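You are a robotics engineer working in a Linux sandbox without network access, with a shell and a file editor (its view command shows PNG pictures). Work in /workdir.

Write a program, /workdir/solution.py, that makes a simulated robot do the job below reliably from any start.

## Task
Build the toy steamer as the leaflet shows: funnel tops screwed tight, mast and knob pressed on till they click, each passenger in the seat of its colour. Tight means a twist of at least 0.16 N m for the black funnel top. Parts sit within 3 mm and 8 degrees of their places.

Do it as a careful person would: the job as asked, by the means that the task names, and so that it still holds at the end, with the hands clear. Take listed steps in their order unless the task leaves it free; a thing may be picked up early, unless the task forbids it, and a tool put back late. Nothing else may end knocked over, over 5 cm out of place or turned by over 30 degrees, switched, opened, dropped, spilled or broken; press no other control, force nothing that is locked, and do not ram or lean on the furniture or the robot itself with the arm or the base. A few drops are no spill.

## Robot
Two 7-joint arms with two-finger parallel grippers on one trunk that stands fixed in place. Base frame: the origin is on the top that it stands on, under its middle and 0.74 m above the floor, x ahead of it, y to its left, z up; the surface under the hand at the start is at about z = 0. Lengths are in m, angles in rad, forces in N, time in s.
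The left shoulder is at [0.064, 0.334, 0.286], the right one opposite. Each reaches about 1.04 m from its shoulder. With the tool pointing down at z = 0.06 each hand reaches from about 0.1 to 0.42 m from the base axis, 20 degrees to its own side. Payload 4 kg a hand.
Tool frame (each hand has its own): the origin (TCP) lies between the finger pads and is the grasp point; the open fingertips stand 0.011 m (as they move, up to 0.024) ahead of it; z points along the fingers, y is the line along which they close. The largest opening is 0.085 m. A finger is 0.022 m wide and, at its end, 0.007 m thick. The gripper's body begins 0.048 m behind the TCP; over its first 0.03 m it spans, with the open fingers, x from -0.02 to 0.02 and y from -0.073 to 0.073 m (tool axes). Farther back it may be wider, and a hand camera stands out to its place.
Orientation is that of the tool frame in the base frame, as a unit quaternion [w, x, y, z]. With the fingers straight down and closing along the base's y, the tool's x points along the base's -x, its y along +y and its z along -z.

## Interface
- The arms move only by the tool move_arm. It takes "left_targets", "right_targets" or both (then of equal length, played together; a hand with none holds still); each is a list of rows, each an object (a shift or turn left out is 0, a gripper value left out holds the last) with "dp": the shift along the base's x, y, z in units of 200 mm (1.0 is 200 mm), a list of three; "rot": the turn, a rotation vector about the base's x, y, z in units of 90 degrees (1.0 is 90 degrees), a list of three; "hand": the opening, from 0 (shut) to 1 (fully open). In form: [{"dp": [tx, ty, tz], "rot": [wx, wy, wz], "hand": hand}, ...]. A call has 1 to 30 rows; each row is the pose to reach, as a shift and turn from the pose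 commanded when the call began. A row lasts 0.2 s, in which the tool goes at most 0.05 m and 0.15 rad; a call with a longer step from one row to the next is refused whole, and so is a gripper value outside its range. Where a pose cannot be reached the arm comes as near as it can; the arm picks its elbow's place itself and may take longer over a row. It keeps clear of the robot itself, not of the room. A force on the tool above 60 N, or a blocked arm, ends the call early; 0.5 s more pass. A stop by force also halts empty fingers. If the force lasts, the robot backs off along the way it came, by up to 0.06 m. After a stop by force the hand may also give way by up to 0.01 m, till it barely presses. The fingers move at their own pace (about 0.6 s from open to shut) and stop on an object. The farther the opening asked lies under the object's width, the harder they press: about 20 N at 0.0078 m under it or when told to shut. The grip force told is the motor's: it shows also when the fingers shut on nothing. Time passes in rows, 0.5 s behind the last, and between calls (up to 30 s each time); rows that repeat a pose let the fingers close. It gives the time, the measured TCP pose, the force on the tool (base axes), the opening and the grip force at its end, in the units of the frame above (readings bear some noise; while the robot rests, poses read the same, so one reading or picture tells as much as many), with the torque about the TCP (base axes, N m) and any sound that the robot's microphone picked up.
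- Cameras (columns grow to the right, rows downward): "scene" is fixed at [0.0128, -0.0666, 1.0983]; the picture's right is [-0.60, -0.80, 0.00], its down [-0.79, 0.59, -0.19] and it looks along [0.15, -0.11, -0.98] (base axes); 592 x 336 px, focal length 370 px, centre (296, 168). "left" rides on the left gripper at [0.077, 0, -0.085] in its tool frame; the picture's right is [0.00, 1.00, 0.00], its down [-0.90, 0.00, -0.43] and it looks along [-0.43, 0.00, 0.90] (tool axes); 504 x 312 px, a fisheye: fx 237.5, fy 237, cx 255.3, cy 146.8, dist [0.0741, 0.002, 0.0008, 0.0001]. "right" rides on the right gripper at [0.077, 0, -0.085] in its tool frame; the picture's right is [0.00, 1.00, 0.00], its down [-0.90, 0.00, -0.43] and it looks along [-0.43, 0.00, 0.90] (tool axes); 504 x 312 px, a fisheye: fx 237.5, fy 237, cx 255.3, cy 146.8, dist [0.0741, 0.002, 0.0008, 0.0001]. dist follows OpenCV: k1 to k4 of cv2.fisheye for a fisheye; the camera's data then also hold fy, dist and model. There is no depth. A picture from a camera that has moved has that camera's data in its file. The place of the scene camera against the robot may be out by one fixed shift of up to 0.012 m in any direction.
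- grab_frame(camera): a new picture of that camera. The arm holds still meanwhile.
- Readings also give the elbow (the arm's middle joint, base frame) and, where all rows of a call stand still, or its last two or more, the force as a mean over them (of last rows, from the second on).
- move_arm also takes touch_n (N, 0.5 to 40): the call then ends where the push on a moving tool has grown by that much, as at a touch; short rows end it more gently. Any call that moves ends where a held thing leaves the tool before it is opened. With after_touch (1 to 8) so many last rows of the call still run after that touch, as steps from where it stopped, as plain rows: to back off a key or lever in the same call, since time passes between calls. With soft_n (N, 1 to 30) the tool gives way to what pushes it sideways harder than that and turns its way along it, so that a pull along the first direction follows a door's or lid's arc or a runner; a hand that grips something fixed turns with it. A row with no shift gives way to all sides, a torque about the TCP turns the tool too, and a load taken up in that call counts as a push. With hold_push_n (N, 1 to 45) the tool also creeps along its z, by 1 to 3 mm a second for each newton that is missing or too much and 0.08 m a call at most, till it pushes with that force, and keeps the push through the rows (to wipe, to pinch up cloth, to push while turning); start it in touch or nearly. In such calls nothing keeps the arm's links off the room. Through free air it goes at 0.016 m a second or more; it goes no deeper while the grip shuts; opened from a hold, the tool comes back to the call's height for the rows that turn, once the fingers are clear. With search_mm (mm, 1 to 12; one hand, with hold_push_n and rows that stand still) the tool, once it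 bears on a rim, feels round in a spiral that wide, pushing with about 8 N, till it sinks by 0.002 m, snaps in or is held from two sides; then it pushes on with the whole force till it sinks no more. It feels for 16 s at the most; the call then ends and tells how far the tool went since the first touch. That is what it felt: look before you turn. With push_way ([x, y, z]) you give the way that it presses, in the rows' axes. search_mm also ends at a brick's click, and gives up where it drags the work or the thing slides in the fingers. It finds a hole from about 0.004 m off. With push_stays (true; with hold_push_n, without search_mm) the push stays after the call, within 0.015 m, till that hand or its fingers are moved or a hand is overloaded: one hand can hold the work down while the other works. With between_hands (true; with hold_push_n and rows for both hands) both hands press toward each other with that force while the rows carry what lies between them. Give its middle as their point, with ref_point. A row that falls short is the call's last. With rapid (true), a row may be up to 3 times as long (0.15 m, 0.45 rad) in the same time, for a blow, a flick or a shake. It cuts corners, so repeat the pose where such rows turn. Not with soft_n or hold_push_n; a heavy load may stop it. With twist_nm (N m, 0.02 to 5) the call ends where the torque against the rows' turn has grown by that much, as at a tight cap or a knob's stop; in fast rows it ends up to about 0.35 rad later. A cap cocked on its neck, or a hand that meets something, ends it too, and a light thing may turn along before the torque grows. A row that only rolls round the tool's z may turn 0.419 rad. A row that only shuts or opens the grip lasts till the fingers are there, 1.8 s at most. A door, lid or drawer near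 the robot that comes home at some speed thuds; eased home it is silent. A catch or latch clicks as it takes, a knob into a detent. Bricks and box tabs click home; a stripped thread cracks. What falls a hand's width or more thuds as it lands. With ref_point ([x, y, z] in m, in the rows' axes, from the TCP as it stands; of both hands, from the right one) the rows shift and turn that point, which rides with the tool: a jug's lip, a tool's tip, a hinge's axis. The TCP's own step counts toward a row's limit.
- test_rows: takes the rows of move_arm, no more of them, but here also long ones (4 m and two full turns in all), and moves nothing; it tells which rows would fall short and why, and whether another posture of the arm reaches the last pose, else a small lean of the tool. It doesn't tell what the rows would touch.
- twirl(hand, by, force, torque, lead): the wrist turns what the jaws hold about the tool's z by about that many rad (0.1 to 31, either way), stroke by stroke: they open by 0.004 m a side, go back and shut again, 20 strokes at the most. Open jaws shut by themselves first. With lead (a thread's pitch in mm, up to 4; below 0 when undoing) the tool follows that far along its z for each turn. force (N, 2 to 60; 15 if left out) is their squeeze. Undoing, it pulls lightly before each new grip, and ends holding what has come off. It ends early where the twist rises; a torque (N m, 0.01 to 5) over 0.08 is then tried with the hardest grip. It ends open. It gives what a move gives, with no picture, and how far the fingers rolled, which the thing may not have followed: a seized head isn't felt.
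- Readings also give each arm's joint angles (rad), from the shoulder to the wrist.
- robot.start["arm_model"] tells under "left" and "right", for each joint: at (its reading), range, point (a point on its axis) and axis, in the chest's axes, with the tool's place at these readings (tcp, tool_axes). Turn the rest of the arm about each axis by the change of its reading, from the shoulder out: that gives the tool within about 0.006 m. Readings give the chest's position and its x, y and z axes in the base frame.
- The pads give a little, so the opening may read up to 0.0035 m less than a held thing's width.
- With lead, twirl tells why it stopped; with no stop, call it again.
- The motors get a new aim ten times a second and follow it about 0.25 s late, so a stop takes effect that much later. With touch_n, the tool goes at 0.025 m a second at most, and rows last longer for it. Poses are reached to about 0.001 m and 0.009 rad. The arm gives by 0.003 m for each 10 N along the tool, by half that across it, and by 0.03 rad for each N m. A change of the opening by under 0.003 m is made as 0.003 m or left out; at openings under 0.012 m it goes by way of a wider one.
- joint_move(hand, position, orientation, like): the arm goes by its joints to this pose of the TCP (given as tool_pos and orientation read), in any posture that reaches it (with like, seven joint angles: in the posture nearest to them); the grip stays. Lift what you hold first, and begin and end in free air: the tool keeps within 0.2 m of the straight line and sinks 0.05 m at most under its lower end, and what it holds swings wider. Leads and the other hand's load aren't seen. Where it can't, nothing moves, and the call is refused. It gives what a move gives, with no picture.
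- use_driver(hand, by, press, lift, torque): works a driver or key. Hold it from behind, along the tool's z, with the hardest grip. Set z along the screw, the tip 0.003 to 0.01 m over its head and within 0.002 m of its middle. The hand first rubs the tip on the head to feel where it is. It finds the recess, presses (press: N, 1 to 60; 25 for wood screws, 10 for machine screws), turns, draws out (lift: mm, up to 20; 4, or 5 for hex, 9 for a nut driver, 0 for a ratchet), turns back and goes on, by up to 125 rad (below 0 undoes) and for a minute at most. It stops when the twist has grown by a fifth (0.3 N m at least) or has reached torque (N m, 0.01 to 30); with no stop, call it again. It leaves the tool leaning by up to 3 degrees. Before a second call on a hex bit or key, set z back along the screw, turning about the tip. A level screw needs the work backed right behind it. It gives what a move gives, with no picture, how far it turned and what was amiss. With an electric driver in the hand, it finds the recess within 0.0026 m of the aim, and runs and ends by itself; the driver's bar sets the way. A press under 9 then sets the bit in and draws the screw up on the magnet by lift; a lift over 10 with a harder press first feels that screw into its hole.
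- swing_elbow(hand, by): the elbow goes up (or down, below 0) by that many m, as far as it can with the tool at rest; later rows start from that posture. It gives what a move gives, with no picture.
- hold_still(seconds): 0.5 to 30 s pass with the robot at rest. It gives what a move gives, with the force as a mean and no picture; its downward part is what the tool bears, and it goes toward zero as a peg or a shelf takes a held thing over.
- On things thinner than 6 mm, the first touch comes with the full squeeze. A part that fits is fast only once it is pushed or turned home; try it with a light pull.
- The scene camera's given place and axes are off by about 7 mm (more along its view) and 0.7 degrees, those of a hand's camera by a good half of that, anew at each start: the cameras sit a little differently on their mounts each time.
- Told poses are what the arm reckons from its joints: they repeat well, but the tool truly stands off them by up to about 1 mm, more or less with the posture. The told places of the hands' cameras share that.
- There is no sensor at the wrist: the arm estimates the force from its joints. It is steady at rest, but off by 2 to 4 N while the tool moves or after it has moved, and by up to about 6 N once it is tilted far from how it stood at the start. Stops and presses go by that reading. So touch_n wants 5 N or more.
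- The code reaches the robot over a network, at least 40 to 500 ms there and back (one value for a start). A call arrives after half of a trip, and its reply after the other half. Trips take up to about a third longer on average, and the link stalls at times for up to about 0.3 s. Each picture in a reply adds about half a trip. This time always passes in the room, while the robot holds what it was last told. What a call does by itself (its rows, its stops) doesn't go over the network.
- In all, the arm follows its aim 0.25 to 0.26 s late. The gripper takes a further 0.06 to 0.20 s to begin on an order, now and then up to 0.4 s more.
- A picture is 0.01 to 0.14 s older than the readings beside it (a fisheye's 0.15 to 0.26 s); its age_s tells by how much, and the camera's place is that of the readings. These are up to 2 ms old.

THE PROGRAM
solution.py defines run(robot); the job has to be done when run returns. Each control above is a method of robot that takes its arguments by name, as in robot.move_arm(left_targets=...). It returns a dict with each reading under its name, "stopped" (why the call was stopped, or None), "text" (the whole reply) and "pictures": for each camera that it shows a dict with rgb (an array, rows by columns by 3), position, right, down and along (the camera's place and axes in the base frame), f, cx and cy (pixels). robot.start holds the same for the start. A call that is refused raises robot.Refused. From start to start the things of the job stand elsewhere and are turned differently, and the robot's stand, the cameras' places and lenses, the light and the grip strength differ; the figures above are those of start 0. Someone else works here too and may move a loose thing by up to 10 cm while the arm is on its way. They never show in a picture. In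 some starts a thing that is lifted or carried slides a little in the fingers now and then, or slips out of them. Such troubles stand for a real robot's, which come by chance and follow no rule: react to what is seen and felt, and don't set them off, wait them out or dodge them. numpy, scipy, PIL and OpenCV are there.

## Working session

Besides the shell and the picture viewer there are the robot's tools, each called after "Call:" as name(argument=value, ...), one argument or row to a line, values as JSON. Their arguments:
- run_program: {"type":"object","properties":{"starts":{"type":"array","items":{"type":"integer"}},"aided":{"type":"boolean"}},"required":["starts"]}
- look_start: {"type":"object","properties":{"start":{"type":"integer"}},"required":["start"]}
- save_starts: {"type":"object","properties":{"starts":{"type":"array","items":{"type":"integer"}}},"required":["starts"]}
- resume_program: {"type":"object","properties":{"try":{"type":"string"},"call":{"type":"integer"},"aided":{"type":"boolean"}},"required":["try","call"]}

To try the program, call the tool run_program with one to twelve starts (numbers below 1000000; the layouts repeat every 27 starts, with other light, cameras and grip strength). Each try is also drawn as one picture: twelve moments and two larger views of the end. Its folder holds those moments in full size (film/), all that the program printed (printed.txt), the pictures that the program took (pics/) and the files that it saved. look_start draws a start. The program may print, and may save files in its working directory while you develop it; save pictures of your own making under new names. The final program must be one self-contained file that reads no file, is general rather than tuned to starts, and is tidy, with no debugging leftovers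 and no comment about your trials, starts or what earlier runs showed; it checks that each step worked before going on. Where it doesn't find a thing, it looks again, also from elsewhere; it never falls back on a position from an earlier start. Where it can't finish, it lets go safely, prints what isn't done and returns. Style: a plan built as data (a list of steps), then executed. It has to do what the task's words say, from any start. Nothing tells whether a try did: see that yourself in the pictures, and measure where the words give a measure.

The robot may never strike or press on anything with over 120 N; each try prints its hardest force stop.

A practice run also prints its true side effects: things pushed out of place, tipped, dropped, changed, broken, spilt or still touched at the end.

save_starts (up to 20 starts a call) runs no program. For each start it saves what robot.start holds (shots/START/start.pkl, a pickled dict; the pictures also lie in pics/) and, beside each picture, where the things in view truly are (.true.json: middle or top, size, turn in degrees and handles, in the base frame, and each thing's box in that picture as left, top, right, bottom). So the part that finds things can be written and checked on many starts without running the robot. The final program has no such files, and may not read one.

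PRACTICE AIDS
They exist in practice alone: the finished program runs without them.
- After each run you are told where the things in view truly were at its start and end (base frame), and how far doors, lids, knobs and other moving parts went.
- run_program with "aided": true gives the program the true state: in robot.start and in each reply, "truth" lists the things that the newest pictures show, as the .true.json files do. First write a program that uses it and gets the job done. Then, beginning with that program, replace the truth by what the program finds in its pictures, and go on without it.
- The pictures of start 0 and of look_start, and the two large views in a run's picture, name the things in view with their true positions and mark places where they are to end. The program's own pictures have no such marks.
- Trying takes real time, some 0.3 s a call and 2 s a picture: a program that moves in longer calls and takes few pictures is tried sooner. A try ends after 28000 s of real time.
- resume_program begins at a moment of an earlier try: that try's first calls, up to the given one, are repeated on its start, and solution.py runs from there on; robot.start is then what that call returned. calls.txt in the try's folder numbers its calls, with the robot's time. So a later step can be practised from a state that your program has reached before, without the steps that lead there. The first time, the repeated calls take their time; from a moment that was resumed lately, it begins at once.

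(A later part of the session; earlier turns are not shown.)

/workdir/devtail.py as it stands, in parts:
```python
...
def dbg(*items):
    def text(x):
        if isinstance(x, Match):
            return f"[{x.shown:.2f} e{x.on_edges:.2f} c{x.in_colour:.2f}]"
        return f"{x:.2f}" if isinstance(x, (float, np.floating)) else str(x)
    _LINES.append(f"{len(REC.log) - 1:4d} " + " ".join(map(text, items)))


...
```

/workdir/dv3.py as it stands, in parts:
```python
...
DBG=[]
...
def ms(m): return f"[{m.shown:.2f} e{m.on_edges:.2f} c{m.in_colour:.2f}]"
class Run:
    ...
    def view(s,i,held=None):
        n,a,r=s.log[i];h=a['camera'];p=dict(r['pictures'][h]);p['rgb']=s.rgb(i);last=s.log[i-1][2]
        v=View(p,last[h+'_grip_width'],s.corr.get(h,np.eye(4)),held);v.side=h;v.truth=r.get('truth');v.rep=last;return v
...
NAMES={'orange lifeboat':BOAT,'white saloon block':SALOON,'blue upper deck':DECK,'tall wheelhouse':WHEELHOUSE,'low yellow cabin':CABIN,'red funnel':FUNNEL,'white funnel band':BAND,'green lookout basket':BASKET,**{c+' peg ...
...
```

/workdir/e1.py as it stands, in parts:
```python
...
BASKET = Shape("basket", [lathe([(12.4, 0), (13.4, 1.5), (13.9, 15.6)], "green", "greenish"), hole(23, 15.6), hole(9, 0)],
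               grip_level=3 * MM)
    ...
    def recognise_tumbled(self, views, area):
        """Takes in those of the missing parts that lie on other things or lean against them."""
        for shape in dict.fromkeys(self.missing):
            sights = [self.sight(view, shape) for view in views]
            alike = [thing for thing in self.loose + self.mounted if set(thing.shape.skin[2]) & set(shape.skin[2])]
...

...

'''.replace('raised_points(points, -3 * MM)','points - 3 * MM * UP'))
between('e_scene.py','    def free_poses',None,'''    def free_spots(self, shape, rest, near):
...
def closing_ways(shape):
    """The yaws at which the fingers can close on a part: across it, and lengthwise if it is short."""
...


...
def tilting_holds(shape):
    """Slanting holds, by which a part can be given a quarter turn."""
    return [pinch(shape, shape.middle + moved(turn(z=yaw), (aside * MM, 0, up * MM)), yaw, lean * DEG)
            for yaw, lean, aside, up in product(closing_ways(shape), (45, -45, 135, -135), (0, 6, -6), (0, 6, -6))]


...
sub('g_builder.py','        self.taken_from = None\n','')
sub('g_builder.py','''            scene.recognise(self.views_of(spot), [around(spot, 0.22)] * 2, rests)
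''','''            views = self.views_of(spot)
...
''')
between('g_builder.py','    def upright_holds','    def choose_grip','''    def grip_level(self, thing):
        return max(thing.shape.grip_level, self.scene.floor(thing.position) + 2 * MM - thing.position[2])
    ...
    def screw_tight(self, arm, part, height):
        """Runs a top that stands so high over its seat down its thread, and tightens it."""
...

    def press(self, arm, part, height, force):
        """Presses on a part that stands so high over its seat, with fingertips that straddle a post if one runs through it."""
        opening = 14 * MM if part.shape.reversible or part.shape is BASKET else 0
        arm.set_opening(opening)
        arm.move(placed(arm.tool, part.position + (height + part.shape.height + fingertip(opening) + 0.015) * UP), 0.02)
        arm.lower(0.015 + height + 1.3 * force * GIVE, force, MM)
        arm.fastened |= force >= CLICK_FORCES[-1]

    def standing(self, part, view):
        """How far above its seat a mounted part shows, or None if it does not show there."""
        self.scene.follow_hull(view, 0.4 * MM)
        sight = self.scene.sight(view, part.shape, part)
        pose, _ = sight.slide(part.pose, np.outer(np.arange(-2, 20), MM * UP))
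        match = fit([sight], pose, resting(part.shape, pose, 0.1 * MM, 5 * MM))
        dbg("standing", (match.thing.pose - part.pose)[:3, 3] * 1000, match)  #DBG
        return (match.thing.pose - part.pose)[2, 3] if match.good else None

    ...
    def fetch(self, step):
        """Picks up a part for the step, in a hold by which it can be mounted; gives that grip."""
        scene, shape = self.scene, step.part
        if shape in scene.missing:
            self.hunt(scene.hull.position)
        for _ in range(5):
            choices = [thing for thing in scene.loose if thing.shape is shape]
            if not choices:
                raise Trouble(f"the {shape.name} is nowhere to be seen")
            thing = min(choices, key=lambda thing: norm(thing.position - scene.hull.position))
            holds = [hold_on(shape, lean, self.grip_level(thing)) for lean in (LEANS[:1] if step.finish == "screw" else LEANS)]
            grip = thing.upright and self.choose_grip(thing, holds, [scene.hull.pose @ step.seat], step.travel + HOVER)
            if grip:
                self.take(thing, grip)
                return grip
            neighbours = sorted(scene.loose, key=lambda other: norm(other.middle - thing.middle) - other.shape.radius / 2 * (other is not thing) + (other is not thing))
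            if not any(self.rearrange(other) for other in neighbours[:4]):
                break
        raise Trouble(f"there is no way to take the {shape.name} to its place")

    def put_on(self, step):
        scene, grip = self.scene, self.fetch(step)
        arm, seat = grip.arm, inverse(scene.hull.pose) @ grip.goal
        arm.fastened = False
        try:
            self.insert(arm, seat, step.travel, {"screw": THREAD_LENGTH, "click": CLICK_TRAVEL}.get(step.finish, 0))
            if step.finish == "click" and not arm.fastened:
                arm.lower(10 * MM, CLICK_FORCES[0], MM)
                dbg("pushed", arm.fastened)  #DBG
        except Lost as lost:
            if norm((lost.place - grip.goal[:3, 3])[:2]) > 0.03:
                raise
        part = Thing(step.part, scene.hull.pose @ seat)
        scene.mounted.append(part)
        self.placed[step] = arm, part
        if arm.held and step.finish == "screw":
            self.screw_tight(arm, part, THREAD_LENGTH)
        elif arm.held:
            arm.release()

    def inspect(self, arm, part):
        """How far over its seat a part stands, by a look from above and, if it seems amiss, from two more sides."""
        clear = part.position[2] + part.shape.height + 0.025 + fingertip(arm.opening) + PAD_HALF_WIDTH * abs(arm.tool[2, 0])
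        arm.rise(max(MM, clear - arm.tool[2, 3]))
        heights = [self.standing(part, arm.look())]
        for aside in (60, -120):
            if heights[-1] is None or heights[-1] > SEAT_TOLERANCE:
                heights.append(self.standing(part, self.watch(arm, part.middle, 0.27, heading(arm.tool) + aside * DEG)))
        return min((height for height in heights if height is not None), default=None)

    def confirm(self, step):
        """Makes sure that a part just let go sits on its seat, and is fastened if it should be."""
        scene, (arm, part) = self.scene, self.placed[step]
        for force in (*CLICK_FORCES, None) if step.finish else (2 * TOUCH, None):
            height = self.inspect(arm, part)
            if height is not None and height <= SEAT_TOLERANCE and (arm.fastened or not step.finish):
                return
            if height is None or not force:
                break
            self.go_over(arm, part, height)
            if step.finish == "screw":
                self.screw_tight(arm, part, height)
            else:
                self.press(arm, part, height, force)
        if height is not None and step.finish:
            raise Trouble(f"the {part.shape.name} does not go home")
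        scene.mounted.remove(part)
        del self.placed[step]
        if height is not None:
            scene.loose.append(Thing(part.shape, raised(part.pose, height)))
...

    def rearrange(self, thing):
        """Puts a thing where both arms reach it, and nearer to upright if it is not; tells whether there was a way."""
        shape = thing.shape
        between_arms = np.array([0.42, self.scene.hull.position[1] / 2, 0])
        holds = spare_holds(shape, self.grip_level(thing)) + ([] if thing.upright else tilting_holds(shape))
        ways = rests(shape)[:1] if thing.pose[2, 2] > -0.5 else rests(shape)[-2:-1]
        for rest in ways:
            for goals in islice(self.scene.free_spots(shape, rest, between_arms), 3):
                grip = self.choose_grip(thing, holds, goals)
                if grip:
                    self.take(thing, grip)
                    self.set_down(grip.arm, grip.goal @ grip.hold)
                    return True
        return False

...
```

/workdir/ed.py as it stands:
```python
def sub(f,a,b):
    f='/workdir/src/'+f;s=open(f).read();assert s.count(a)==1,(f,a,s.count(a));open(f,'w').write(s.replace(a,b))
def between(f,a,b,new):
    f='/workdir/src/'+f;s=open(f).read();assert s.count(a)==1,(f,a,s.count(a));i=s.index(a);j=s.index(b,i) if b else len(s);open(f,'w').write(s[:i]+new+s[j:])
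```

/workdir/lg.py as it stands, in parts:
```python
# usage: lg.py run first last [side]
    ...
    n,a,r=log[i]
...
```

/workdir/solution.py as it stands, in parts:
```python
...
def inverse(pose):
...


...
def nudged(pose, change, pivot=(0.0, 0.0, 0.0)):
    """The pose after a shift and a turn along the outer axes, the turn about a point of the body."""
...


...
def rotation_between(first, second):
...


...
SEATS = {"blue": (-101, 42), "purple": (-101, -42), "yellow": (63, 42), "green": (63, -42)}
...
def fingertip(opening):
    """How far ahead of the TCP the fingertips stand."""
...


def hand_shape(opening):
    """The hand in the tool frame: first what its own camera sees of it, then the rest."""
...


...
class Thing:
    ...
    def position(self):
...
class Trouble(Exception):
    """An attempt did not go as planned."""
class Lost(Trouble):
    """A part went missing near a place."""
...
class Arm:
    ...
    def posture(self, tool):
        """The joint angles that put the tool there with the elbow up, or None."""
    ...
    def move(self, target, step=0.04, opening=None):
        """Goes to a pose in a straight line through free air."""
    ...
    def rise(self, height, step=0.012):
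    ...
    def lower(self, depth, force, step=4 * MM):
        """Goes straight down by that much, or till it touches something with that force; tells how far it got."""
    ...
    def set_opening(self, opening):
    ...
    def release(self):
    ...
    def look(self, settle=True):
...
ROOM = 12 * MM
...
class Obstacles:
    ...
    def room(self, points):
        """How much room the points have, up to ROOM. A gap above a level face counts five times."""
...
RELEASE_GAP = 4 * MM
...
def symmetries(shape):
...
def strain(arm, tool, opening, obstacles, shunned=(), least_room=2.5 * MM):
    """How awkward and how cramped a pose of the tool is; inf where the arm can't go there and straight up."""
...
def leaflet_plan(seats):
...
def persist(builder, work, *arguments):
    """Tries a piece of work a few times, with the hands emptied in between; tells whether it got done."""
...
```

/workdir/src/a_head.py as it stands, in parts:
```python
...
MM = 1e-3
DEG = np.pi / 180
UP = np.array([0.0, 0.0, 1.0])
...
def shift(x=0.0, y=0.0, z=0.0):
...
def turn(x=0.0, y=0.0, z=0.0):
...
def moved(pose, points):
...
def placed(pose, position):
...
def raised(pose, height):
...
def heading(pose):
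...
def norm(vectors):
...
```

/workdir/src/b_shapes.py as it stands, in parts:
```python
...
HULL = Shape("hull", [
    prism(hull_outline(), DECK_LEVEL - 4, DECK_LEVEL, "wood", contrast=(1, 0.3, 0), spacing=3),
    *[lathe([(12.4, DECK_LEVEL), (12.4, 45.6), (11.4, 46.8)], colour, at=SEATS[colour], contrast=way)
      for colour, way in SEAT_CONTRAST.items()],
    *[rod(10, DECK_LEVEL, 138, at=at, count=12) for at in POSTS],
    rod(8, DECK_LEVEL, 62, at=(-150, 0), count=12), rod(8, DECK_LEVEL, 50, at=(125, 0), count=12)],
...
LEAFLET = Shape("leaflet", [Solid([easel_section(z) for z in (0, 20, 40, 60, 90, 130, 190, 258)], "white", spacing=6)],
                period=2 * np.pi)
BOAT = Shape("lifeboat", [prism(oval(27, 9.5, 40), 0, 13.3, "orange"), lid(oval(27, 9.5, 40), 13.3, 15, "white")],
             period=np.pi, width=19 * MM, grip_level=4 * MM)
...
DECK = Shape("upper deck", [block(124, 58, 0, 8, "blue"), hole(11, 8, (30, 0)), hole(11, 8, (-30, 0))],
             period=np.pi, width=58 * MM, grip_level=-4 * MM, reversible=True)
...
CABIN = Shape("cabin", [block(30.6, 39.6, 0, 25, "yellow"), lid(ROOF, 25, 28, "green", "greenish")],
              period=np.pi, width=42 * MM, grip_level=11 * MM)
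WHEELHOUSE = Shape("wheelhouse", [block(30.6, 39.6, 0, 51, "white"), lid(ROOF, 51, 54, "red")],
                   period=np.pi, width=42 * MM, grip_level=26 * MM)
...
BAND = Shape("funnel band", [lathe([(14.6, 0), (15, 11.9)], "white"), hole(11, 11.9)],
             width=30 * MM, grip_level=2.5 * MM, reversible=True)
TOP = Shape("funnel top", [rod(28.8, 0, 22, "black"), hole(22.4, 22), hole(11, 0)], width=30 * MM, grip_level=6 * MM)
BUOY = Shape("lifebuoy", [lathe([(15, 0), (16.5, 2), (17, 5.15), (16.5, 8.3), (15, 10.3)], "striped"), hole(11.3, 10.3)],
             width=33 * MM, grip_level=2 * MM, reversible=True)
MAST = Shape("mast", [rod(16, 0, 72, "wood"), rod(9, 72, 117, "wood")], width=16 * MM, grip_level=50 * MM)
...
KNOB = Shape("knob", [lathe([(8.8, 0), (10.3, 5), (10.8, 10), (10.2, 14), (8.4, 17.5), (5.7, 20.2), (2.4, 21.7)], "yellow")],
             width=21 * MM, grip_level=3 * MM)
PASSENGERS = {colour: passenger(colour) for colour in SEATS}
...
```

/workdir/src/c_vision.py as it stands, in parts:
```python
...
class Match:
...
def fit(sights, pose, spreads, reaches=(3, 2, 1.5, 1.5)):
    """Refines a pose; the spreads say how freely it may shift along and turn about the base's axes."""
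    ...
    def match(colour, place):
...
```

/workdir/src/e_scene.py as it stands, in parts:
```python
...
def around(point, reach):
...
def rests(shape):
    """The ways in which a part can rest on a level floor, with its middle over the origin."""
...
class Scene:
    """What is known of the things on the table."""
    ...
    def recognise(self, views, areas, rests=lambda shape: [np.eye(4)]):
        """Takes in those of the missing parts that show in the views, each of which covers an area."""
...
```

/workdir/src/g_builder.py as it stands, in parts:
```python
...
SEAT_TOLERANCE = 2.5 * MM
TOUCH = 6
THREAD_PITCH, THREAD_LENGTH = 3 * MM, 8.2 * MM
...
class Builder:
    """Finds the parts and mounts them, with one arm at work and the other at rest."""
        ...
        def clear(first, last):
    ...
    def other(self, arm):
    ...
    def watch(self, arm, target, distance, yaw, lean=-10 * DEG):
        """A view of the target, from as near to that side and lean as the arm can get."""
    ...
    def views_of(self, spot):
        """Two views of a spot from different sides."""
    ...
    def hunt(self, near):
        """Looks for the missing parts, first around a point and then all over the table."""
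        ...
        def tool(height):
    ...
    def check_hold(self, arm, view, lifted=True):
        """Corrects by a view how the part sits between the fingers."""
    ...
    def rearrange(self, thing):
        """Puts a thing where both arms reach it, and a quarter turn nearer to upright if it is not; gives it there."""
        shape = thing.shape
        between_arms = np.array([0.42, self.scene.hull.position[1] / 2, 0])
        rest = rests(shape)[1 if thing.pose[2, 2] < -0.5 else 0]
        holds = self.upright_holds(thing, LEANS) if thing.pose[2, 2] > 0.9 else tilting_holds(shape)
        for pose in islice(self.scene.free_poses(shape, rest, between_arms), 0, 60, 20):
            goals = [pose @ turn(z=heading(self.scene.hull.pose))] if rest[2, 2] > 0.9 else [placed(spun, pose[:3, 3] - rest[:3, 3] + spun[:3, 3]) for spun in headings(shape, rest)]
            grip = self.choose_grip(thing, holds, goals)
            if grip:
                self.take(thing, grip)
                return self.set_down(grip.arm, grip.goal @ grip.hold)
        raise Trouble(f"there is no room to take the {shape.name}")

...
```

```bash
cd /workdir && python - <<'E'
s=open('e1.py').read()
def rep(a,b):
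    global s
    assert s.count(a)==1,a
    s=s.replace(a,b)
def btw(a,b,new):
    global s
    assert s.count(a)==1,a
    i=s.index(a);j=s.index(b,i);s=s[:i]+new+s[j:]
rep("""'points - 3 * MM * UP'""","""'points - 5 * MM * UP'""")
rep('''            for yaw, lean, aside, up in product(closing_ways(shape), (45, -45, 135, -135), (0, 6, -6), (0, 6, -6))]''',
    '''            for yaw, lean, aside, up in product(closing_ways(shape), np.arange(-180, 180, 22.5), (0, 6, -6), (0, 6, -6))]''')
rep('"""Slanting holds, by which a part can be given a quarter turn."""','"""Holds from all round a part, some of which let it be given a quarter turn."""')
btw("""sub('g_builder.py','''            scene.recognise(self.views_of""","between('g_builder.py','    def upright_holds'",'''sub('g_builder.py',"""            scene.recognise(self.views_of(spot), [around(spot, 0.22)] * 2, rests)
""","""            with suppress(Trouble):
                views = self.views_of(spot)
                scene.recognise(views, [around(spot, 0.22)] * 2, rests)
                scene.recognise_tumbled(views, around(spot, 0.15))
""")
sub('a_head.py','from dataclasses','from contextlib import suppress\\nfrom dataclasses')
sub('a_head.py','chain, islice','islice')
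sub('g_builder.py','CLICK_TRAVEL = 2.5 * MM\\n','CLICK_TRAVEL, CLICK_FORCES = 2.5 * MM, (25, 33, 40)\\n')
sub('f_grips.py',"""    postures = [arm.posture(raised""","""    if tool[2, 2] > -0.5:
        return np.inf
    postures = [arm.posture(raised""")
sub('h_plan.py','ATTEMPTS = 8','ATTEMPTS = 10')
sub('h_plan.py',"""    finish: str = ""
""","""    finish: str = ""

    @property
    def seat(self):
        return shift(*np.array([*self.place, self.level]) * MM)

    @property
    def travel(self):
        return (self.entry - self.level) * MM
""")
''')
btw('    def press(self, arm, part, height, force):','    def standing','''    def press(self, arm, part, height, force):
        """Presses on a part that stands so high over its seat; the fingertips straddle a post that runs through it."""
        opening = 14 * MM if part.shape.reversible or part.shape is BASKET else 0
        arm.set_opening(opening)
        above = part.position + (height + part.shape.height + 0.015) * UP
        arm.move(placed(arm.tool, above - fingertip(opening) * arm.tool[:3, 2]), 0.02)
        arm.lower(0.015 + height + 1.3 * force * GIVE, force, MM)
        arm.fastened |= force >= CLICK_FORCES[-1]

''')
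btw('            neighbours = sorted(scene.loose','        raise Trouble(f"there is no way to take','''            if not any(self.rearrange(other) for other in [thing, *scene.neighbours(thing)]):
                break
''')
btw('        except Lost as lost:','    def rearrange','''        except Lost as lost:
            far = norm((lost.place - grip.goal[:3, 3])[:2]) > 0.03
            if far or self.inspect(arm, Thing(step.part, scene.hull.pose @ seat)) is None:
                raise
        part = Thing(step.part, scene.hull.pose @ seat)
        scene.mounted.append(part)
        self.placed[step] = part, grip
        if arm.held and step.finish == "screw":
            self.screw_tight(arm, part, THREAD_LENGTH)
        elif arm.held:
            arm.release()

    def inspect(self, arm, part):
        """How far over its seat a part stands, by a look from above and, if it seems amiss, from two more sides."""
        tips = moved(arm.tool, hand_shape(arm.opening).corners)[:, 2].min()
        arm.rise(max(MM, part.position[2] + part.shape.height + 0.025 - tips))
        heights = [self.standing(part, arm.look())]
        for aside in (60, -120):
            if heights[-1] is None or heights[-1] > SEAT_TOLERANCE:
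                heights.append(self.standing(part, self.watch(arm, part.middle, 0.27, heading(arm.tool) + aside * DEG)))
        return min((height for height in heights if height is not None), default=None)

    def confirm(self, step):
        """Makes sure that a part just let go sits on its seat and is fastened if it should be; helps it home if not."""
        part, grip = self.placed[step]
        arm, forces = grip.arm, list(CLICK_FORCES if step.finish else [2 * TOUCH])
        while (height := self.inspect(arm, part)) is not None:
            if height <= SEAT_TOLERANCE and (arm.fastened or not step.finish):
                return
            if not forces:
                break
            force = forces.pop(0)
            self.travel(arm, raised(part.pose @ grip.hold, height + part.shape.height + 0.025))
            if step.finish == "screw":
                self.screw_tight(arm, part, height)
            else:
                self.press(arm, part, height, force)
        if height is None:
            return self.trace(step)
        if not step.finish:
            self.scene.mounted.remove(self.placed.pop(step)[0])
            self.scene.loose.append(Thing(part.shape, raised(part.pose, height)))
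        raise Trouble(f"the {part.shape.name} stands too high")

    def trace(self, step):
        """Looks for a part that went home by feel but does not show there. It stays mounted unless it lies elsewhere."""
        scene, (part, _) = self.scene, self.placed[step]
        scene.mounted.remove(part)
        self.hunt(part.position)
        scene.loose = [thing for thing in scene.loose if norm(thing.middle - part.middle) > SEAT_TOLERANCE]
        if part.shape not in scene.missing:
            del self.placed[step]
            raise Trouble(f"the {part.shape.name} did not stay on")
        scene.mounted.append(part)

''')
btw('        ways = rests(shape)[:1] if thing','            for goals in islice','''        upright, *others = rests(shape)
        for rest in [upright] + ([] if thing.upright else others[:1 + bool(shape.period)][::-1]):
''')
s+='''
sub('e_scene.py','    def obstacles(self, without=None):',"""    def neighbours(self, thing):
        \\"\\"\\"The loose things that may be in the fingers' way to a thing, the nearest first.\\"\\"\\"
        gaps = {other: norm(moved(other.pose, other.shape.cloud) - thing.middle).min() for other in self.loose}
        return [other for other in sorted(gaps, key=gaps.get) if other is not thing and gaps[other] < thing.shape.radius + 0.04]

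    def obstacles(self, without=None):""")
'''
open('e1.py','w').write(s)
E
cp -r src src_017 && python e1.py && ./build.sh dev && python -m pyflakes solution.py 2>&1 | head; grep -n "\.width\|clicked\|taken_from\|free_poses" src/*.py | cut -c1-150
```

```text
1851 solution.py
python3.13: No module named pyflakes
src/d_arm.py:59:        if self.held and self.opening < self.held.width - 7 * MM:
src/d_arm.py:176:        width, self.held = self.held.width, None
src/f_grips.py:20:    return shift(*point) @ pointing(yaw, lean) @ shift(z=PAD_DEPTH - fingertip(Thing(shape, turn(z=-yaw)).width))
src/f_grips.py:79:        width = Thing(shape, inverse(hold)).width
src/g_builder.py:193:        if not -5.5 * MM < arm.opening - held.width < 3 * MM:
src/g_builder.py:398:                strains = [strain(arm, raised(tool, 8 * MM), held.width + 2 * RELEASE_GAP, obstacles) for tool in tools]
```

```bash
cd /workdir && cat > e1.py <<'E'
from ed import *
between('g_builder.py','        scene, held, obstacles = self.scene, arm.held',None,'''        scene, held, obstacles = self.scene, arm.held, self.scene.obstacles()
        for rest in rests(held.shape):
            for goals in scene.free_spots(held.shape, rest, arm.tool[:3, 3]):
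                goals = [goal @ spin for goal in goals for spin in symmetries(held.shape)]
                strains = [strain(arm, raised(goal @ inverse(held.pose), 8 * MM), held.width + 2 * RELEASE_GAP, obstacles)
                           for goal in goals]
                if np.isfinite(min(strains)):
                    return self.set_down(arm, goals[np.argmin(strains)])
        arm.lower(arm.tool[2, 3], TOUCH, 0.01)
        arm.release()
        raise Lost(f"there was no free spot for the {held.shape.name}", arm.tool[:3, 3])

    def set_down(self, arm, goal):
        self.travel(arm, raised(goal @ inverse(arm.held.pose), 0.04))
        self.check_hold(arm, arm.look())
        arm.move(raised(goal @ inverse(arm.held.pose), 0.03), 0.02)
        arm.lower(0.03 + 4 * MM, TOUCH)
        thing = Thing(arm.held.shape, goal)
        arm.release()
        self.scene.loose.append(thing)
        arm.rise(thing.shape.height + 0.02)


''')
sub('g_builder.py','self.set_down(grip.arm, grip.goal @ grip.hold)','self.set_down(grip.arm, grip.goal)')
E
python e1.py && cat > devdrop.py <<'E'


# ---- dev only: drop parts on purpose
import os as _os
_RNG = np.random.default_rng(int.from_bytes(_os.urandom(4), "little"))
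_DROPPED = {}
_DROP_P = float("@P@")
_ONLY = "@ONLY@".split(",")
ATTEMPTS = 5
LOOKOUTS_ALL = LOOKOUTS
_plain_insert = Builder.insert


def _insert(self, arm, seat, entry, short):
    key = (arm.held.shape.name, round(seat[0, 3], 2), round(seat[1, 3], 2))
    if key not in _DROPPED:
        _DROPPED[key] = _RNG.random() < _DROP_P and any(word in key[0] for word in _ONLY)
        if _DROPPED[key]:
            goal = raised(self.scene.hull.pose @ seat @ inverse(arm.held.pose), entry + 0.05)
            share = _RNG.choice([0.0, _RNG.uniform(0.1, 0.9), _RNG.uniform(0.1, 0.9), _RNG.uniform(0.85, 1.0)])
            lean = _RNG.choice([0, 0, _RNG.uniform(10, 45), -_RNG.uniform(10, 35)]) * DEG
            start = raised(arm.tool, _RNG.uniform(0.02, 0.08))
            pose = nudged(start, np.r_[(goal - start)[:3, 3], rotation_between(start, goal)] * share) @ turn(y=lean)
            obstacles = self.scene.obstacles()
            for _ in range(30):
                if obstacles.room(moved(raised(pose, -0.02), arm.cloud)) >= ROOM:
                    break
                pose = raised(pose, 0.01)
            if arm.posture(pose) is not None:
                self.travel(arm, pose)
                dbg("DROP", key[0], "share", share, "lean", lean / DEG, (arm.tool @ arm.held.pose)[:3, 3] * 1000)
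                arm.set_opening(arm.held.width + 6 * MM)
                arm.set_opening(0)
    return _plain_insert(self, arm, seat, entry, short)


Builder.insert = _insert
_plain_hunt = Builder.hunt


def _hunt(self, near):
    global LOOKOUTS
    LOOKOUTS = sorted(LOOKOUTS_ALL, key=lambda spot: norm(spot - near))[:3] if self.placed else LOOKOUTS_ALL
    _plain_hunt(self, near)
    LOOKOUTS = LOOKOUTS_ALL


Builder.hunt = _hunt


def _plain_run(robot):
    builder = Builder(robot, [step.part for step in leaflet_plan(SEATS)])
    persist(builder, builder.survey)
    failed = []
    for step in leaflet_plan(builder.seats):
        if any(step.level > old.level and norm(np.subtract(step.place, old.place)) < 35 for old in failed):
            continue
        dbg("=====", step.part.name, step.place)
        if not persist(builder, builder.mount, step):
            failed.append(step)
            dbg("FAILED", step.part.name)
            if step.part in builder.scene.missing:
                builder.scene.parts.remove(step.part)
    _builtins.print("failed:", [step.part.name for step in failed])


def print(*items):
    pass
E
cat > build.sh <<'E'
#!/bin/bash
# build.sh dev|final|drop P ONLY
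cd /workdir
if [ "$1" = final ]; then cat src/*.py | grep -v '#DBG' > solution.py
elif [ "$1" = drop ]; then cat src/*.py devtail.py > solution.py; sed "s/@P@/$2/; s/@ONLY@/$3/" devdrop.py >> solution.py
else cat src/*.py devtail.py > solution.py; fi
python -c "import ast;ast.parse(open('solution.py').read())" && wc -l solution.py
E
cat > undef.py <<'E'
# crude undefined-name check
import ast,builtins,sys
t=ast.parse(open('solution.py').read());names=set(dir(builtins))
for n in ast.walk(t):
    if isinstance(n,(ast.FunctionDef,ast.ClassDef)): names.add(n.name)
    elif isinstance(n,ast.Name) and isinstance(n.ctx,ast.Store): names.add(n.id)
    elif isinstance(n,ast.arg): names.add(n.arg)
    elif isinstance(n,ast.alias): names.add(n.asname or n.name)
    elif isinstance(n,ast.ExceptHandler): names.add(n.name)
used={n.id for n in ast.walk(t) if isinstance(n,ast.Name) and isinstance(n.ctx,ast.Load)}
attrs={n.attr for n in ast.walk(t) if isinstance(n,ast.Attribute)}
print('undefined',used-names)
defs={n.name for n in ast.walk(t) if isinstance(n,(ast.FunctionDef,ast.ClassDef))}|{n.asname or n.name for n in ast.walk(t) if isinstance(n,ast.alias)}|{x.id for n in t.body if isinstance(n,ast.Assign) for x in ast.walk(n) if isinstance(x,ast.Name) and isinstance(x.ctx,ast.Store)}
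print('unused',defs-used-attrs)
stored={n.attr for n in ast.walk(t) if isinstance(n,ast.Attribute) and isinstance(n.ctx,ast.Store)}|names
print('attrs?',{n.attr for n in ast.walk(t) if isinstance(n,ast.Attribute) and isinstance(n.value,ast.Name) and n.value.id in('self','arm','scene','builder','step','grip','shape','thing','part')}-stored)
E
./build.sh drop 0.6 "" && python undef.py; cat t9.py | head -30
```

```text
1922 solution.py
undefined set()
unused {'__getattr__'}
attrs? set()
from dv2 import *
import dv
CAL=pickle.load(open('cal12.pkl','rb'))
for r in SURV[int(sys.argv[1])::2]:
    V=logviews(r);things,dy=truthings(V[3].truth)
    for v in V: v.camera=v.told@CAL[r,v.side]
    S=Scene([(0.064,0.334),(0.064,-0.334)],[t.shape for t in things]);S.fixtures.append(Thing(LEAFLET,shift(.569,-.15+dy)))
    S.hull=search(Sight(V[4],HULL),headings(HULL,np.eye(4)),around((.3,-.15),.2))[0].thing
    S.trays=[Thing(TRAY,shift(.34,.195+dy)),Thing(TRAY,shift(.34,-.495+dy))]
    sc={};dv.dbg=lambda *a:sc.setdefault(tuple(a[2].round(1)),a[3].score)
    t0=time.time();S.recognise([V[i] for i in (0,1,9,10)],[around((.34,-.495+dy),.2)]*2+[around((.34,.195+dy),.2)]*2);t1=time.time()-t0
    miss=[s.name for s in S.missing]
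    if miss: S.recognise([V[10],V[11]],[around((.1,.22),.2)]*2)
    out=[]
    for t in S.loose:
        e=min((t.position-o.position for o in things if o.shape is t.shape),key=norm)*1000;s=sc[tuple((t.position*1000).round(1))]
        if norm(e)>4 or s<1.25: out.append(f'{t.shape.name} {e.round(1)} {s:.2f}')
    print(r,f'{t1:.0f}s',miss,[s.name for s in S.missing],'; '.join(out))
```

```bash
cd /workdir && cat >> dv3.py <<'E'
NAMES.update({'striped lifebuoy':BUOY,'black funnel top':TOP,'wooden mast':MAST,'yellow knob':KNOB})
def truth_scene(truth,hull=None):
    S=Scene([(0.064,0.334),(0.064,-0.334)],[])
    for x in truth:
        if 'hull' in x['name']: S.hull=Thing(HULL,shift(*x['centre'][:2])@turn(z=x['yaw']*DEG))
        elif x['name'] in NAMES and x['tilt']<3:
            sh=NAMES[x['name']];S.loose.append(Thing(sh,shift(*(np.array(x['centre'])-sh.middle))@turn(z=x['yaw']*DEG)));S.parts.append(sh)
    return S
E
cat > t22.py <<'E'
exec(open('dv3.py').read())
R=Run('016_start25');ids=[i for i in R.frames if 543<i<=551];print(ids);V=[R.view(i) for i in ids]
for sh in (BUOY,CABIN,WHEELHOUSE):
    S=truth_scene(V[0].truth);S.fixtures.append(Thing(LEAFLET,shift(.569,-.15)))
    t=[t for t in S.loose if t.shape is sh]
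    if t: S.loose.remove(t[0])
    else: S.parts.append(sh)
    S.mounted,S.loose=S.loose,[]
    t0=time.time();DBG.clear();S.recognise_tumbled(V,around((.3,-.15),.15));print(sh.name,time.time()-t0,t and t[0].middle*1000,[(d[2],d[3],ms(d[4])) for d in DBG])
for sh in (KNOB,MAST,PASSENGERS['green'],BAND,DECK,BOAT):
    S=truth_scene(V[0].truth);S.fixtures.append(Thing(LEAFLET,shift(.569,-.15)));S.parts.append(sh);S.mounted,S.loose=S.loose,[]
    t0=time.time();DBG.clear();S.recognise_tumbled(V,around((.3,-.15),.15));print('absent',sh.name,time.time()-t0,[(d[2],d[3],ms(d[4])) for d in DBG])
E
python t22.py
```

```text
[548, 551]
lifebuoy 7.186997413635254 [] []
cabin 11.1380774974823 [299. -46.  54.] [(array([299.04, -44.89,  51.11]), np.float64(6.234410103090518), '[0.80 e0.75 c0.75]')]
wheelhouse 12.167531967163086 [ 300. -218.   67.] [(array([ 300.31, -214.55,   68.92]), np.float64(6.5438717876093815), '[0.75 e0.80 c0.73]')]
absent knob 2.4296622276306152 []
absent mast 11.820877075195312 []
absent green passenger 10.895147323608398 []
absent funnel band 7.248765230178833 []
absent upper deck 10.438549518585205 []
absent lifeboat 11.06234335899353 []
```

```bash
cd /workdir && python - <<'E'
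from ed import *
sub('c_vision.py','''    return [fit(sights, pose, [0.01] * 3 + [0.3] * 3, (4, 3, 3, 2, 1.5, 1.5)) for _, pose in guesses[:16]]''',
'''    for most in (16, 4):
        matches = [fit(sights, pose, [0.01] * 3 + [0.3] * 3, (4, 3, 3, 2, 1.5, 1.5)) for _, pose in guesses[:most]]
        guesses = sorted(((match.score, match.thing.pose) for match in matches), key=lambda guess: -guess[0])
    return matches''')
E
python t22.py | head -3; ./build.sh drop 0.6 ""
```

```text
[548, 551]
lifebuoy 7.501173257827759 [] []
cabin 11.644106388092041 [299. -46.  54.] []
1925 solution.py
```

Call:
run_program(
  starts=[5,11,0,2,4,6],
  aided=true,
)

```text
start 5: the program ran to its end; ended at 3373 s after 1622 calls; force stops 0; side effects: none; picture: runs/018_start5/film.png
truly, at the start (base frame, m): toy steamer hull middle [0.3, -0.1, 0.069], turned -90.0 degrees; orange lifeboat middle [0.292, 0.257, 0.013], turned -90.0 degrees; orange lifeboat middle [0.292, 0.174, 0.013], turned -90.0 degrees; white saloon block middle [0.455, 0.245, 0.02], turned -90.0 degrees; blue upper deck middle [0.37, 0.245, 0.017], turned -90.0 degrees; tall wheelhouse middle [0.452, -0.373, 0.032], turned -90.0 degrees; low yellow cabin middle [0.292, 0.327, 0.019], turned -90.0 degrees; red funnel middle [0.153, 0.358, 0.017], turned 180.0 degrees; white funnel band middle [0.378, -0.373, 0.011], turned -90.0 degrees; red funnel middle [0.225, 0.245, 0.022], turned -90.0 degrees; white funnel band middle [0.304, -0.373, 0.011], turned -90.0 degrees; green lookout basket middle [0.378, -0.517, 0.013], turned -90.0 degrees; green peg passenger middle [0.304, -0.517, 0.03], turned -90.0 degrees; yellow peg passenger middle [0.23, -0.373, 0.03], turned -90.0 degrees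; purple peg passenger middle [0.23, -0.445, 0.03], turned -90.0 degrees; blue peg passenger middle [0.23, -0.517, 0.03], turned -90.0 degrees
truly, at the end (base frame, m): toy steamer hull middle [0.306, -0.079, 0.069], turned -88.0 degrees; orange lifeboat middle [0.27, -0.014, 0.05], turned 170.0 degrees; orange lifeboat middle [0.349, -0.06, 0.048], turned -88.0 degrees; white saloon block middle [0.179, -0.036, 0.015], turned -88.0 degrees; blue upper deck middle [0.37, 0.245, 0.017], turned -90.0 degrees; tall wheelhouse middle [0.309, -0.147, 0.067], turned -88.0 degrees; low yellow cabin middle [0.303, 0.025, 0.054], turned -88.0 degrees; red funnel middle [0.153, 0.358, 0.017], turned 180.0 degrees; white funnel band middle [0.377, -0.365, 0.011], turned -91.0 degrees; red funnel middle [0.225, 0.245, 0.022], turned -90.0 degrees; white funnel band middle [0.303, -0.363, 0.011], turned -91.0 degrees; green lookout basket middle [0.31, -0.203, 0.12], turned 37.0 degrees; green peg passenger middle [0.267, -0.143, 0.065], turned -8.0 degrees; yellow peg passenger middle [0.419, -0.115, 0.009], turned 44.0 degrees; purple peg passenger middle [0.26, 0.02, 0.065], turned -164.0 degrees; blue peg passenger middle [0.346, 0.023, 0.065], turned 2.0 degrees
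failed: ['lifeboat', 'saloon', 'lifebuoy', 'knob', 'yellow passenger']

start 11: the program ran to its end; ended at 1485 s after 823 calls; force stops 0; side effects: none; picture: runs/018_start11/film.png
truly, at the start (base frame, m): toy steamer hull middle [0.307, -0.155, 0.069], turned -88.0 degrees; orange lifeboat middle [0.292, 0.207, 0.013], turned -90.0 degrees; orange lifeboat middle [0.292, 0.124, 0.013], turned -90.0 degrees; white saloon block middle [0.455, 0.195, 0.02], turned -90.0 degrees; blue upper deck middle [0.37, 0.195, 0.017], turned -90.0 degrees; tall wheelhouse middle [0.452, -0.423, 0.032], turned -90.0 degrees; low yellow cabin middle [0.292, 0.277, 0.019], turned -90.0 degrees; red funnel middle [0.204, 0.283, 0.022], turned -13.0 degrees; white funnel band middle [0.378, -0.423, 0.011], turned -90.0 degrees; red funnel middle [0.135, 0.202, 0.017], turned -19.0 degrees; white funnel band middle [0.304, -0.423, 0.011], turned -90.0 degrees; green lookout basket middle [0.378, -0.567, 0.013], turned -90.0 degrees; green peg passenger middle [0.304, -0.567, 0.03], turned -90.0 degrees; yellow peg passenger middle [0.23, -0.423, 0.03], turned -90.0 degrees; purple peg passenger middle [0.23, -0.495, 0.03], turned -90.0 degrees; blue peg passenger middle [0.23, -0.567, 0.03], turned -90.0 degrees
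truly, at the end (base frame, m): toy steamer hull middle [0.299, -0.143, 0.069], turned -94.0 degrees; orange lifeboat middle [0.344, -0.129, 0.048], turned -95.0 degrees; orange lifeboat middle [0.325, -0.064, 0.048], turned -98.0 degrees; white saloon block middle [0.42, -0.136, 0.015], turned -93.0 degrees; blue upper deck middle [0.37, 0.195, 0.017], turned -90.0 degrees; tall wheelhouse middle [0.293, -0.211, 0.067], turned -94.0 degrees; low yellow cabin middle [0.116, 0.008, 0.014], turned -97.0 degrees; red funnel middle [0.204, 0.283, 0.022], turned -13.0 degrees; white funnel band middle [0.378, -0.423, 0.011], turned -90.0 degrees; red funnel middle [0.135, 0.202, 0.017], turned -19.0 degrees; white funnel band middle [0.304, -0.423, 0.011], turned -90.0 degrees; green lookout basket middle [0.289, -0.267, 0.12], turned -24.0 degrees; green peg passenger middle [0.251, -0.203, 0.065], turned -84.0 degrees; yellow peg passenger middle [0.336, -0.209, 0.065], turned -95.0 degrees; purple peg passenger middle [0.265, -0.039, 0.065], turned -36.0 degrees; blue peg passenger middle [0.349, -0.046, 0.065], turned 40.0 degrees
failed: ['lifeboat', 'saloon', 'cabin', 'knob']

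start 0: the program ran to its end; ended at 1807 s after 691 calls; force stops 0; side effects: none; picture: runs/018_start0/film.png
truly, at the start (base frame, m): toy steamer hull middle [0.307, -0.154, 0.069], turned -89.0 degrees; orange lifeboat middle [0.292, 0.207, 0.013], turned -90.0 degrees; orange lifeboat middle [0.292, 0.124, 0.013], turned -90.0 degrees; white saloon block middle [0.455, 0.195, 0.02], turned -90.0 degrees; blue upper deck middle [0.37, 0.195, 0.017], turned -90.0 degrees; tall wheelhouse middle [0.452, -0.423, 0.032], turned -90.0 degrees; low yellow cabin middle [0.292, 0.277, 0.019], turned -90.0 degrees; red funnel middle [0.225, 0.267, 0.022], turned -90.0 degrees; white funnel band middle [0.378, -0.423, 0.011], turned -90.0 degrees; red funnel middle [0.225, 0.195, 0.022], turned -90.0 degrees; white funnel band middle [0.304, -0.423, 0.011], turned -90.0 degrees; green lookout basket middle [0.378, -0.567, 0.013], turned -90.0 degrees; green peg passenger middle [0.304, -0.567, 0.03], turned -90.0 degrees; yellow peg passenger middle [0.23, -0.423, 0.03], turned -90.0 degrees; purple peg passenger middle [0.23, -0.495, 0.03], turned -90.0 degrees; blue peg passenger middle [0.23, -0.567, 0.03], turned -90.0 degrees
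truly, at the end (base frame, m): toy steamer hull middle [0.307, -0.154, 0.069], turned -89.0 degrees; orange lifeboat middle [0.28, 0.044, 0.01], turned -67.0 degrees; orange lifeboat middle [0.351, -0.135, 0.048], turned -89.0 degrees; white saloon block middle [0.306, -0.137, 0.055], turned -89.0 degrees; blue upper deck middle [0.348, 0.053, 0.015], turned -45.0 degrees; tall wheelhouse middle [0.308, -0.222, 0.067], turned -89.0 degrees; low yellow cabin middle [0.306, -0.05, 0.054], turned -89.0 degrees; red funnel middle [0.225, 0.267, 0.022], turned -90.0 degrees; white funnel band middle [0.378, -0.423, 0.011], turned -90.0 degrees; red funnel middle [0.225, 0.195, 0.022], turned -90.0 degrees; white funnel band middle [0.42, -0.074, 0.006], turned -104.0 degrees; green lookout basket middle [0.378, -0.567, 0.013], turned -90.0 degrees; green peg passenger middle [0.282, -0.25, 0.049], turned -108.0 degrees; yellow peg passenger middle [0.351, -0.216, 0.065], turned -104.0 degrees; purple peg passenger middle [0.263, -0.054, 0.065], turned 76.0 degrees; blue peg passenger middle [0.348, -0.053, 0.065], turned 8.0 degrees
failed: ['lifeboat', 'upper deck', 'mast', 'green passenger']

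start 2: the program ran to its end; ended at 1560 s after 853 calls; force stops 0; side effects: none; picture: runs/018_start2/film.png
truly, at the start (base frame, m): toy steamer hull middle [0.3, -0.15, 0.069], turned -90.0 degrees; orange lifeboat middle [0.292, 0.207, 0.013], turned -90.0 degrees; orange lifeboat middle [0.292, 0.124, 0.013], turned -90.0 degrees; white saloon block middle [0.455, 0.195, 0.02], turned -90.0 degrees; blue upper deck middle [0.37, 0.195, 0.017], turned -90.0 degrees; tall wheelhouse middle [0.452, -0.423, 0.032], turned -90.0 degrees; low yellow cabin middle [0.292, 0.277, 0.019], turned -90.0 degrees; red funnel middle [0.125, 0.235, 0.017], turned 137.0 degrees; white funnel band middle [0.378, -0.423, 0.011], turned -90.0 degrees; red funnel middle [0.225, 0.195, 0.022], turned -90.0 degrees; white funnel band middle [0.304, -0.423, 0.011], turned -90.0 degrees; green lookout basket middle [0.378, -0.567, 0.013], turned -90.0 degrees; green peg passenger middle [0.304, -0.567, 0.03], turned -90.0 degrees; yellow peg passenger middle [0.23, -0.423, 0.03], turned -90.0 degrees; purple peg passenger middle [0.23, -0.495, 0.03], turned -90.0 degrees; blue peg passenger middle [0.23, -0.567, 0.03], turned -90.0 degrees
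truly, at the end (base frame, m): toy steamer hull middle [0.303, -0.157, 0.069], turned -91.0 degrees; orange lifeboat middle [0.292, 0.207, 0.013], turned -90.0 degrees; orange lifeboat middle [0.314, 0.032, 0.008], turned 156.0 degrees; white saloon block middle [0.303, -0.139, 0.055], turned -91.0 degrees; blue upper deck middle [0.458, -0.033, 0.004], turned -93.0 degrees; tall wheelhouse middle [0.301, -0.225, 0.067], turned -91.0 degrees; low yellow cabin middle [0.421, -0.154, 0.021], turned -66.0 degrees; red funnel middle [0.125, 0.235, 0.017], turned 137.0 degrees; white funnel band middle [0.378, -0.423, 0.011], turned -90.0 degrees; red funnel middle [0.225, 0.195, 0.022], turned -90.0 degrees; white funnel band middle [0.304, -0.423, 0.011], turned -90.0 degrees; green lookout basket middle [0.301, -0.282, 0.112], turned -94.0 degrees; green peg passenger middle [0.264, -0.256, 0.065], turned -92.0 degrees; yellow peg passenger middle [0.344, -0.221, 0.065], turned -106.0 degrees; purple peg passenger middle [0.262, -0.055, 0.065], turned 14.0 degrees; blue peg passenger middle [0.422, 0.059, 0.009], turned 103.0 degrees
failed: ['lifeboat', 'lifeboat', 'upper deck', 'cabin', 'blue passenger', 'green passenger']

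start 4: the program ran to its end; ended at 2485 s after 1347 calls; force stops 1, the hardest at 60 N; side effects: ts funnel1 on the floor; picture: runs/018_start4/film.png
truly, at the start (base frame, m): toy steamer hull middle [0.314, -0.165, 0.069], turned -93.0 degrees; orange lifeboat middle [0.292, 0.207, 0.013], turned -90.0 degrees; orange lifeboat middle [0.292, 0.124, 0.013], turned -90.0 degrees; white saloon block middle [0.455, 0.195, 0.02], turned -90.0 degrees; blue upper deck middle [0.37, 0.195, 0.017], turned -90.0 degrees; tall wheelhouse middle [0.452, -0.423, 0.032], turned -90.0 degrees; low yellow cabin middle [0.292, 0.277, 0.019], turned -90.0 degrees; red funnel middle [0.124, 0.227, 0.017], turned -44.0 degrees; white funnel band middle [0.378, -0.423, 0.011], turned -90.0 degrees; red funnel middle [0.225, 0.195, 0.022], turned -90.0 degrees; white funnel band middle [0.304, -0.423, 0.011], turned -90.0 degrees; green lookout basket middle [0.378, -0.567, 0.013], turned -90.0 degrees; green peg passenger middle [0.304, -0.567, 0.03], turned -90.0 degrees; yellow peg passenger middle [0.23, -0.423, 0.03], turned -90.0 degrees; purple peg passenger middle [0.23, -0.495, 0.03], turned -90.0 degrees; blue peg passenger middle [0.23, -0.567, 0.03], turned -90.0 degrees
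truly, at the end (base frame, m): toy steamer hull middle [0.313, -0.165, 0.069], turned -93.0 degrees; orange lifeboat middle [0.262, 0.216, 0.013], turned -76.0 degrees; orange lifeboat middle [0.4, 0.017, 0.01], turned 116.0 degrees; white saloon block middle [0.315, -0.148, 0.055], turned -93.0 degrees; blue upper deck middle [0.314, -0.148, 0.074], turned -93.0 degrees; tall wheelhouse middle [0.31, -0.233, 0.067], turned -93.0 degrees; low yellow cabin middle [0.44, -0.052, 0.021], turned -129.0 degrees; red funnel middle [0.313, -0.177, 0.095], turned -116.0 degrees; white funnel band middle [0.378, -0.423, 0.011], turned -90.0 degrees; red funnel middle [-0.642, -0.469, -0.72], turned 101.0 degrees; green lookout basket middle [0.378, -0.567, 0.013], turned -90.0 degrees; green peg passenger middle [0.268, -0.226, 0.065], turned -93.0 degrees; yellow peg passenger middle [0.352, -0.231, 0.065], turned -108.0 degrees; purple peg passenger middle [0.277, -0.062, 0.065], turned 12.0 degrees; blue peg passenger middle [0.361, -0.067, 0.065], turned -163.0 degrees; striped lifebuoy middle [0.322, -0.014, 0.046], turned -109.0 degrees
failed: ['lifeboat', 'lifeboat', 'cabin', 'funnel', 'mast']

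start 6: the program ran to its end; ended at 2323 s after 1056 calls; force stops 0; side effects: none; picture: runs/018_start6/film.png
truly, at the start (base frame, m): toy steamer hull middle [0.3, -0.15, 0.069], turned -90.0 degrees; orange lifeboat middle [0.292, 0.207, 0.013], turned -90.0 degrees; orange lifeboat middle [0.292, 0.124, 0.013], turned -90.0 degrees; white saloon block middle [0.455, 0.195, 0.02], turned -90.0 degrees; blue upper deck middle [0.37, 0.195, 0.017], turned -90.0 degrees; tall wheelhouse middle [0.452, -0.423, 0.032], turned -90.0 degrees; low yellow cabin middle [0.292, 0.277, 0.019], turned -90.0 degrees; red funnel middle [0.099, 0.238, 0.017], turned -56.0 degrees; white funnel band middle [0.378, -0.423, 0.011], turned -90.0 degrees; red funnel middle [0.225, 0.195, 0.022], turned -90.0 degrees; white funnel band middle [0.304, -0.423, 0.011], turned -90.0 degrees; green lookout basket middle [0.378, -0.567, 0.013], turned -90.0 degrees; green peg passenger middle [0.304, -0.567, 0.03], turned -90.0 degrees; yellow peg passenger middle [0.23, -0.423, 0.03], turned -90.0 degrees; purple peg passenger middle [0.23, -0.495, 0.03], turned -90.0 degrees; blue peg passenger middle [0.23, -0.567, 0.03], turned -90.0 degrees
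truly, at the end (base frame, m): toy steamer hull middle [0.3, -0.15, 0.069], turned -90.0 degrees; orange lifeboat middle [0.256, -0.132, 0.048], turned -91.0 degrees; orange lifeboat middle [0.344, -0.132, 0.048], turned -90.0 degrees; white saloon block middle [0.3, -0.132, 0.055], turned -90.0 degrees; blue upper deck middle [0.3, -0.133, 0.074], turned -90.0 degrees; tall wheelhouse middle [0.419, -0.074, 0.017], turned -144.0 degrees; low yellow cabin middle [0.308, -0.055, 0.069], turned 178.0 degrees; red funnel middle [0.3, -0.102, 0.095], turned -23.0 degrees; white funnel band middle [0.376, -0.426, 0.011], turned -91.0 degrees; red funnel middle [0.3, -0.162, 0.095], turned -106.0 degrees; white funnel band middle [0.265, -0.326, 0.014], turned 30.0 degrees; green lookout basket middle [0.378, -0.567, 0.013], turned -90.0 degrees; green peg passenger middle [0.257, -0.213, 0.065], turned -46.0 degrees; yellow peg passenger middle [0.342, -0.213, 0.065], turned -135.0 degrees; purple peg passenger middle [0.258, -0.05, 0.065], turned 75.0 degrees; blue peg passenger middle [0.342, -0.05, 0.065], turned -165.0 degrees
failed: ['cabin', 'wheelhouse', 'funnel band', 'funnel band', 'mast']
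```

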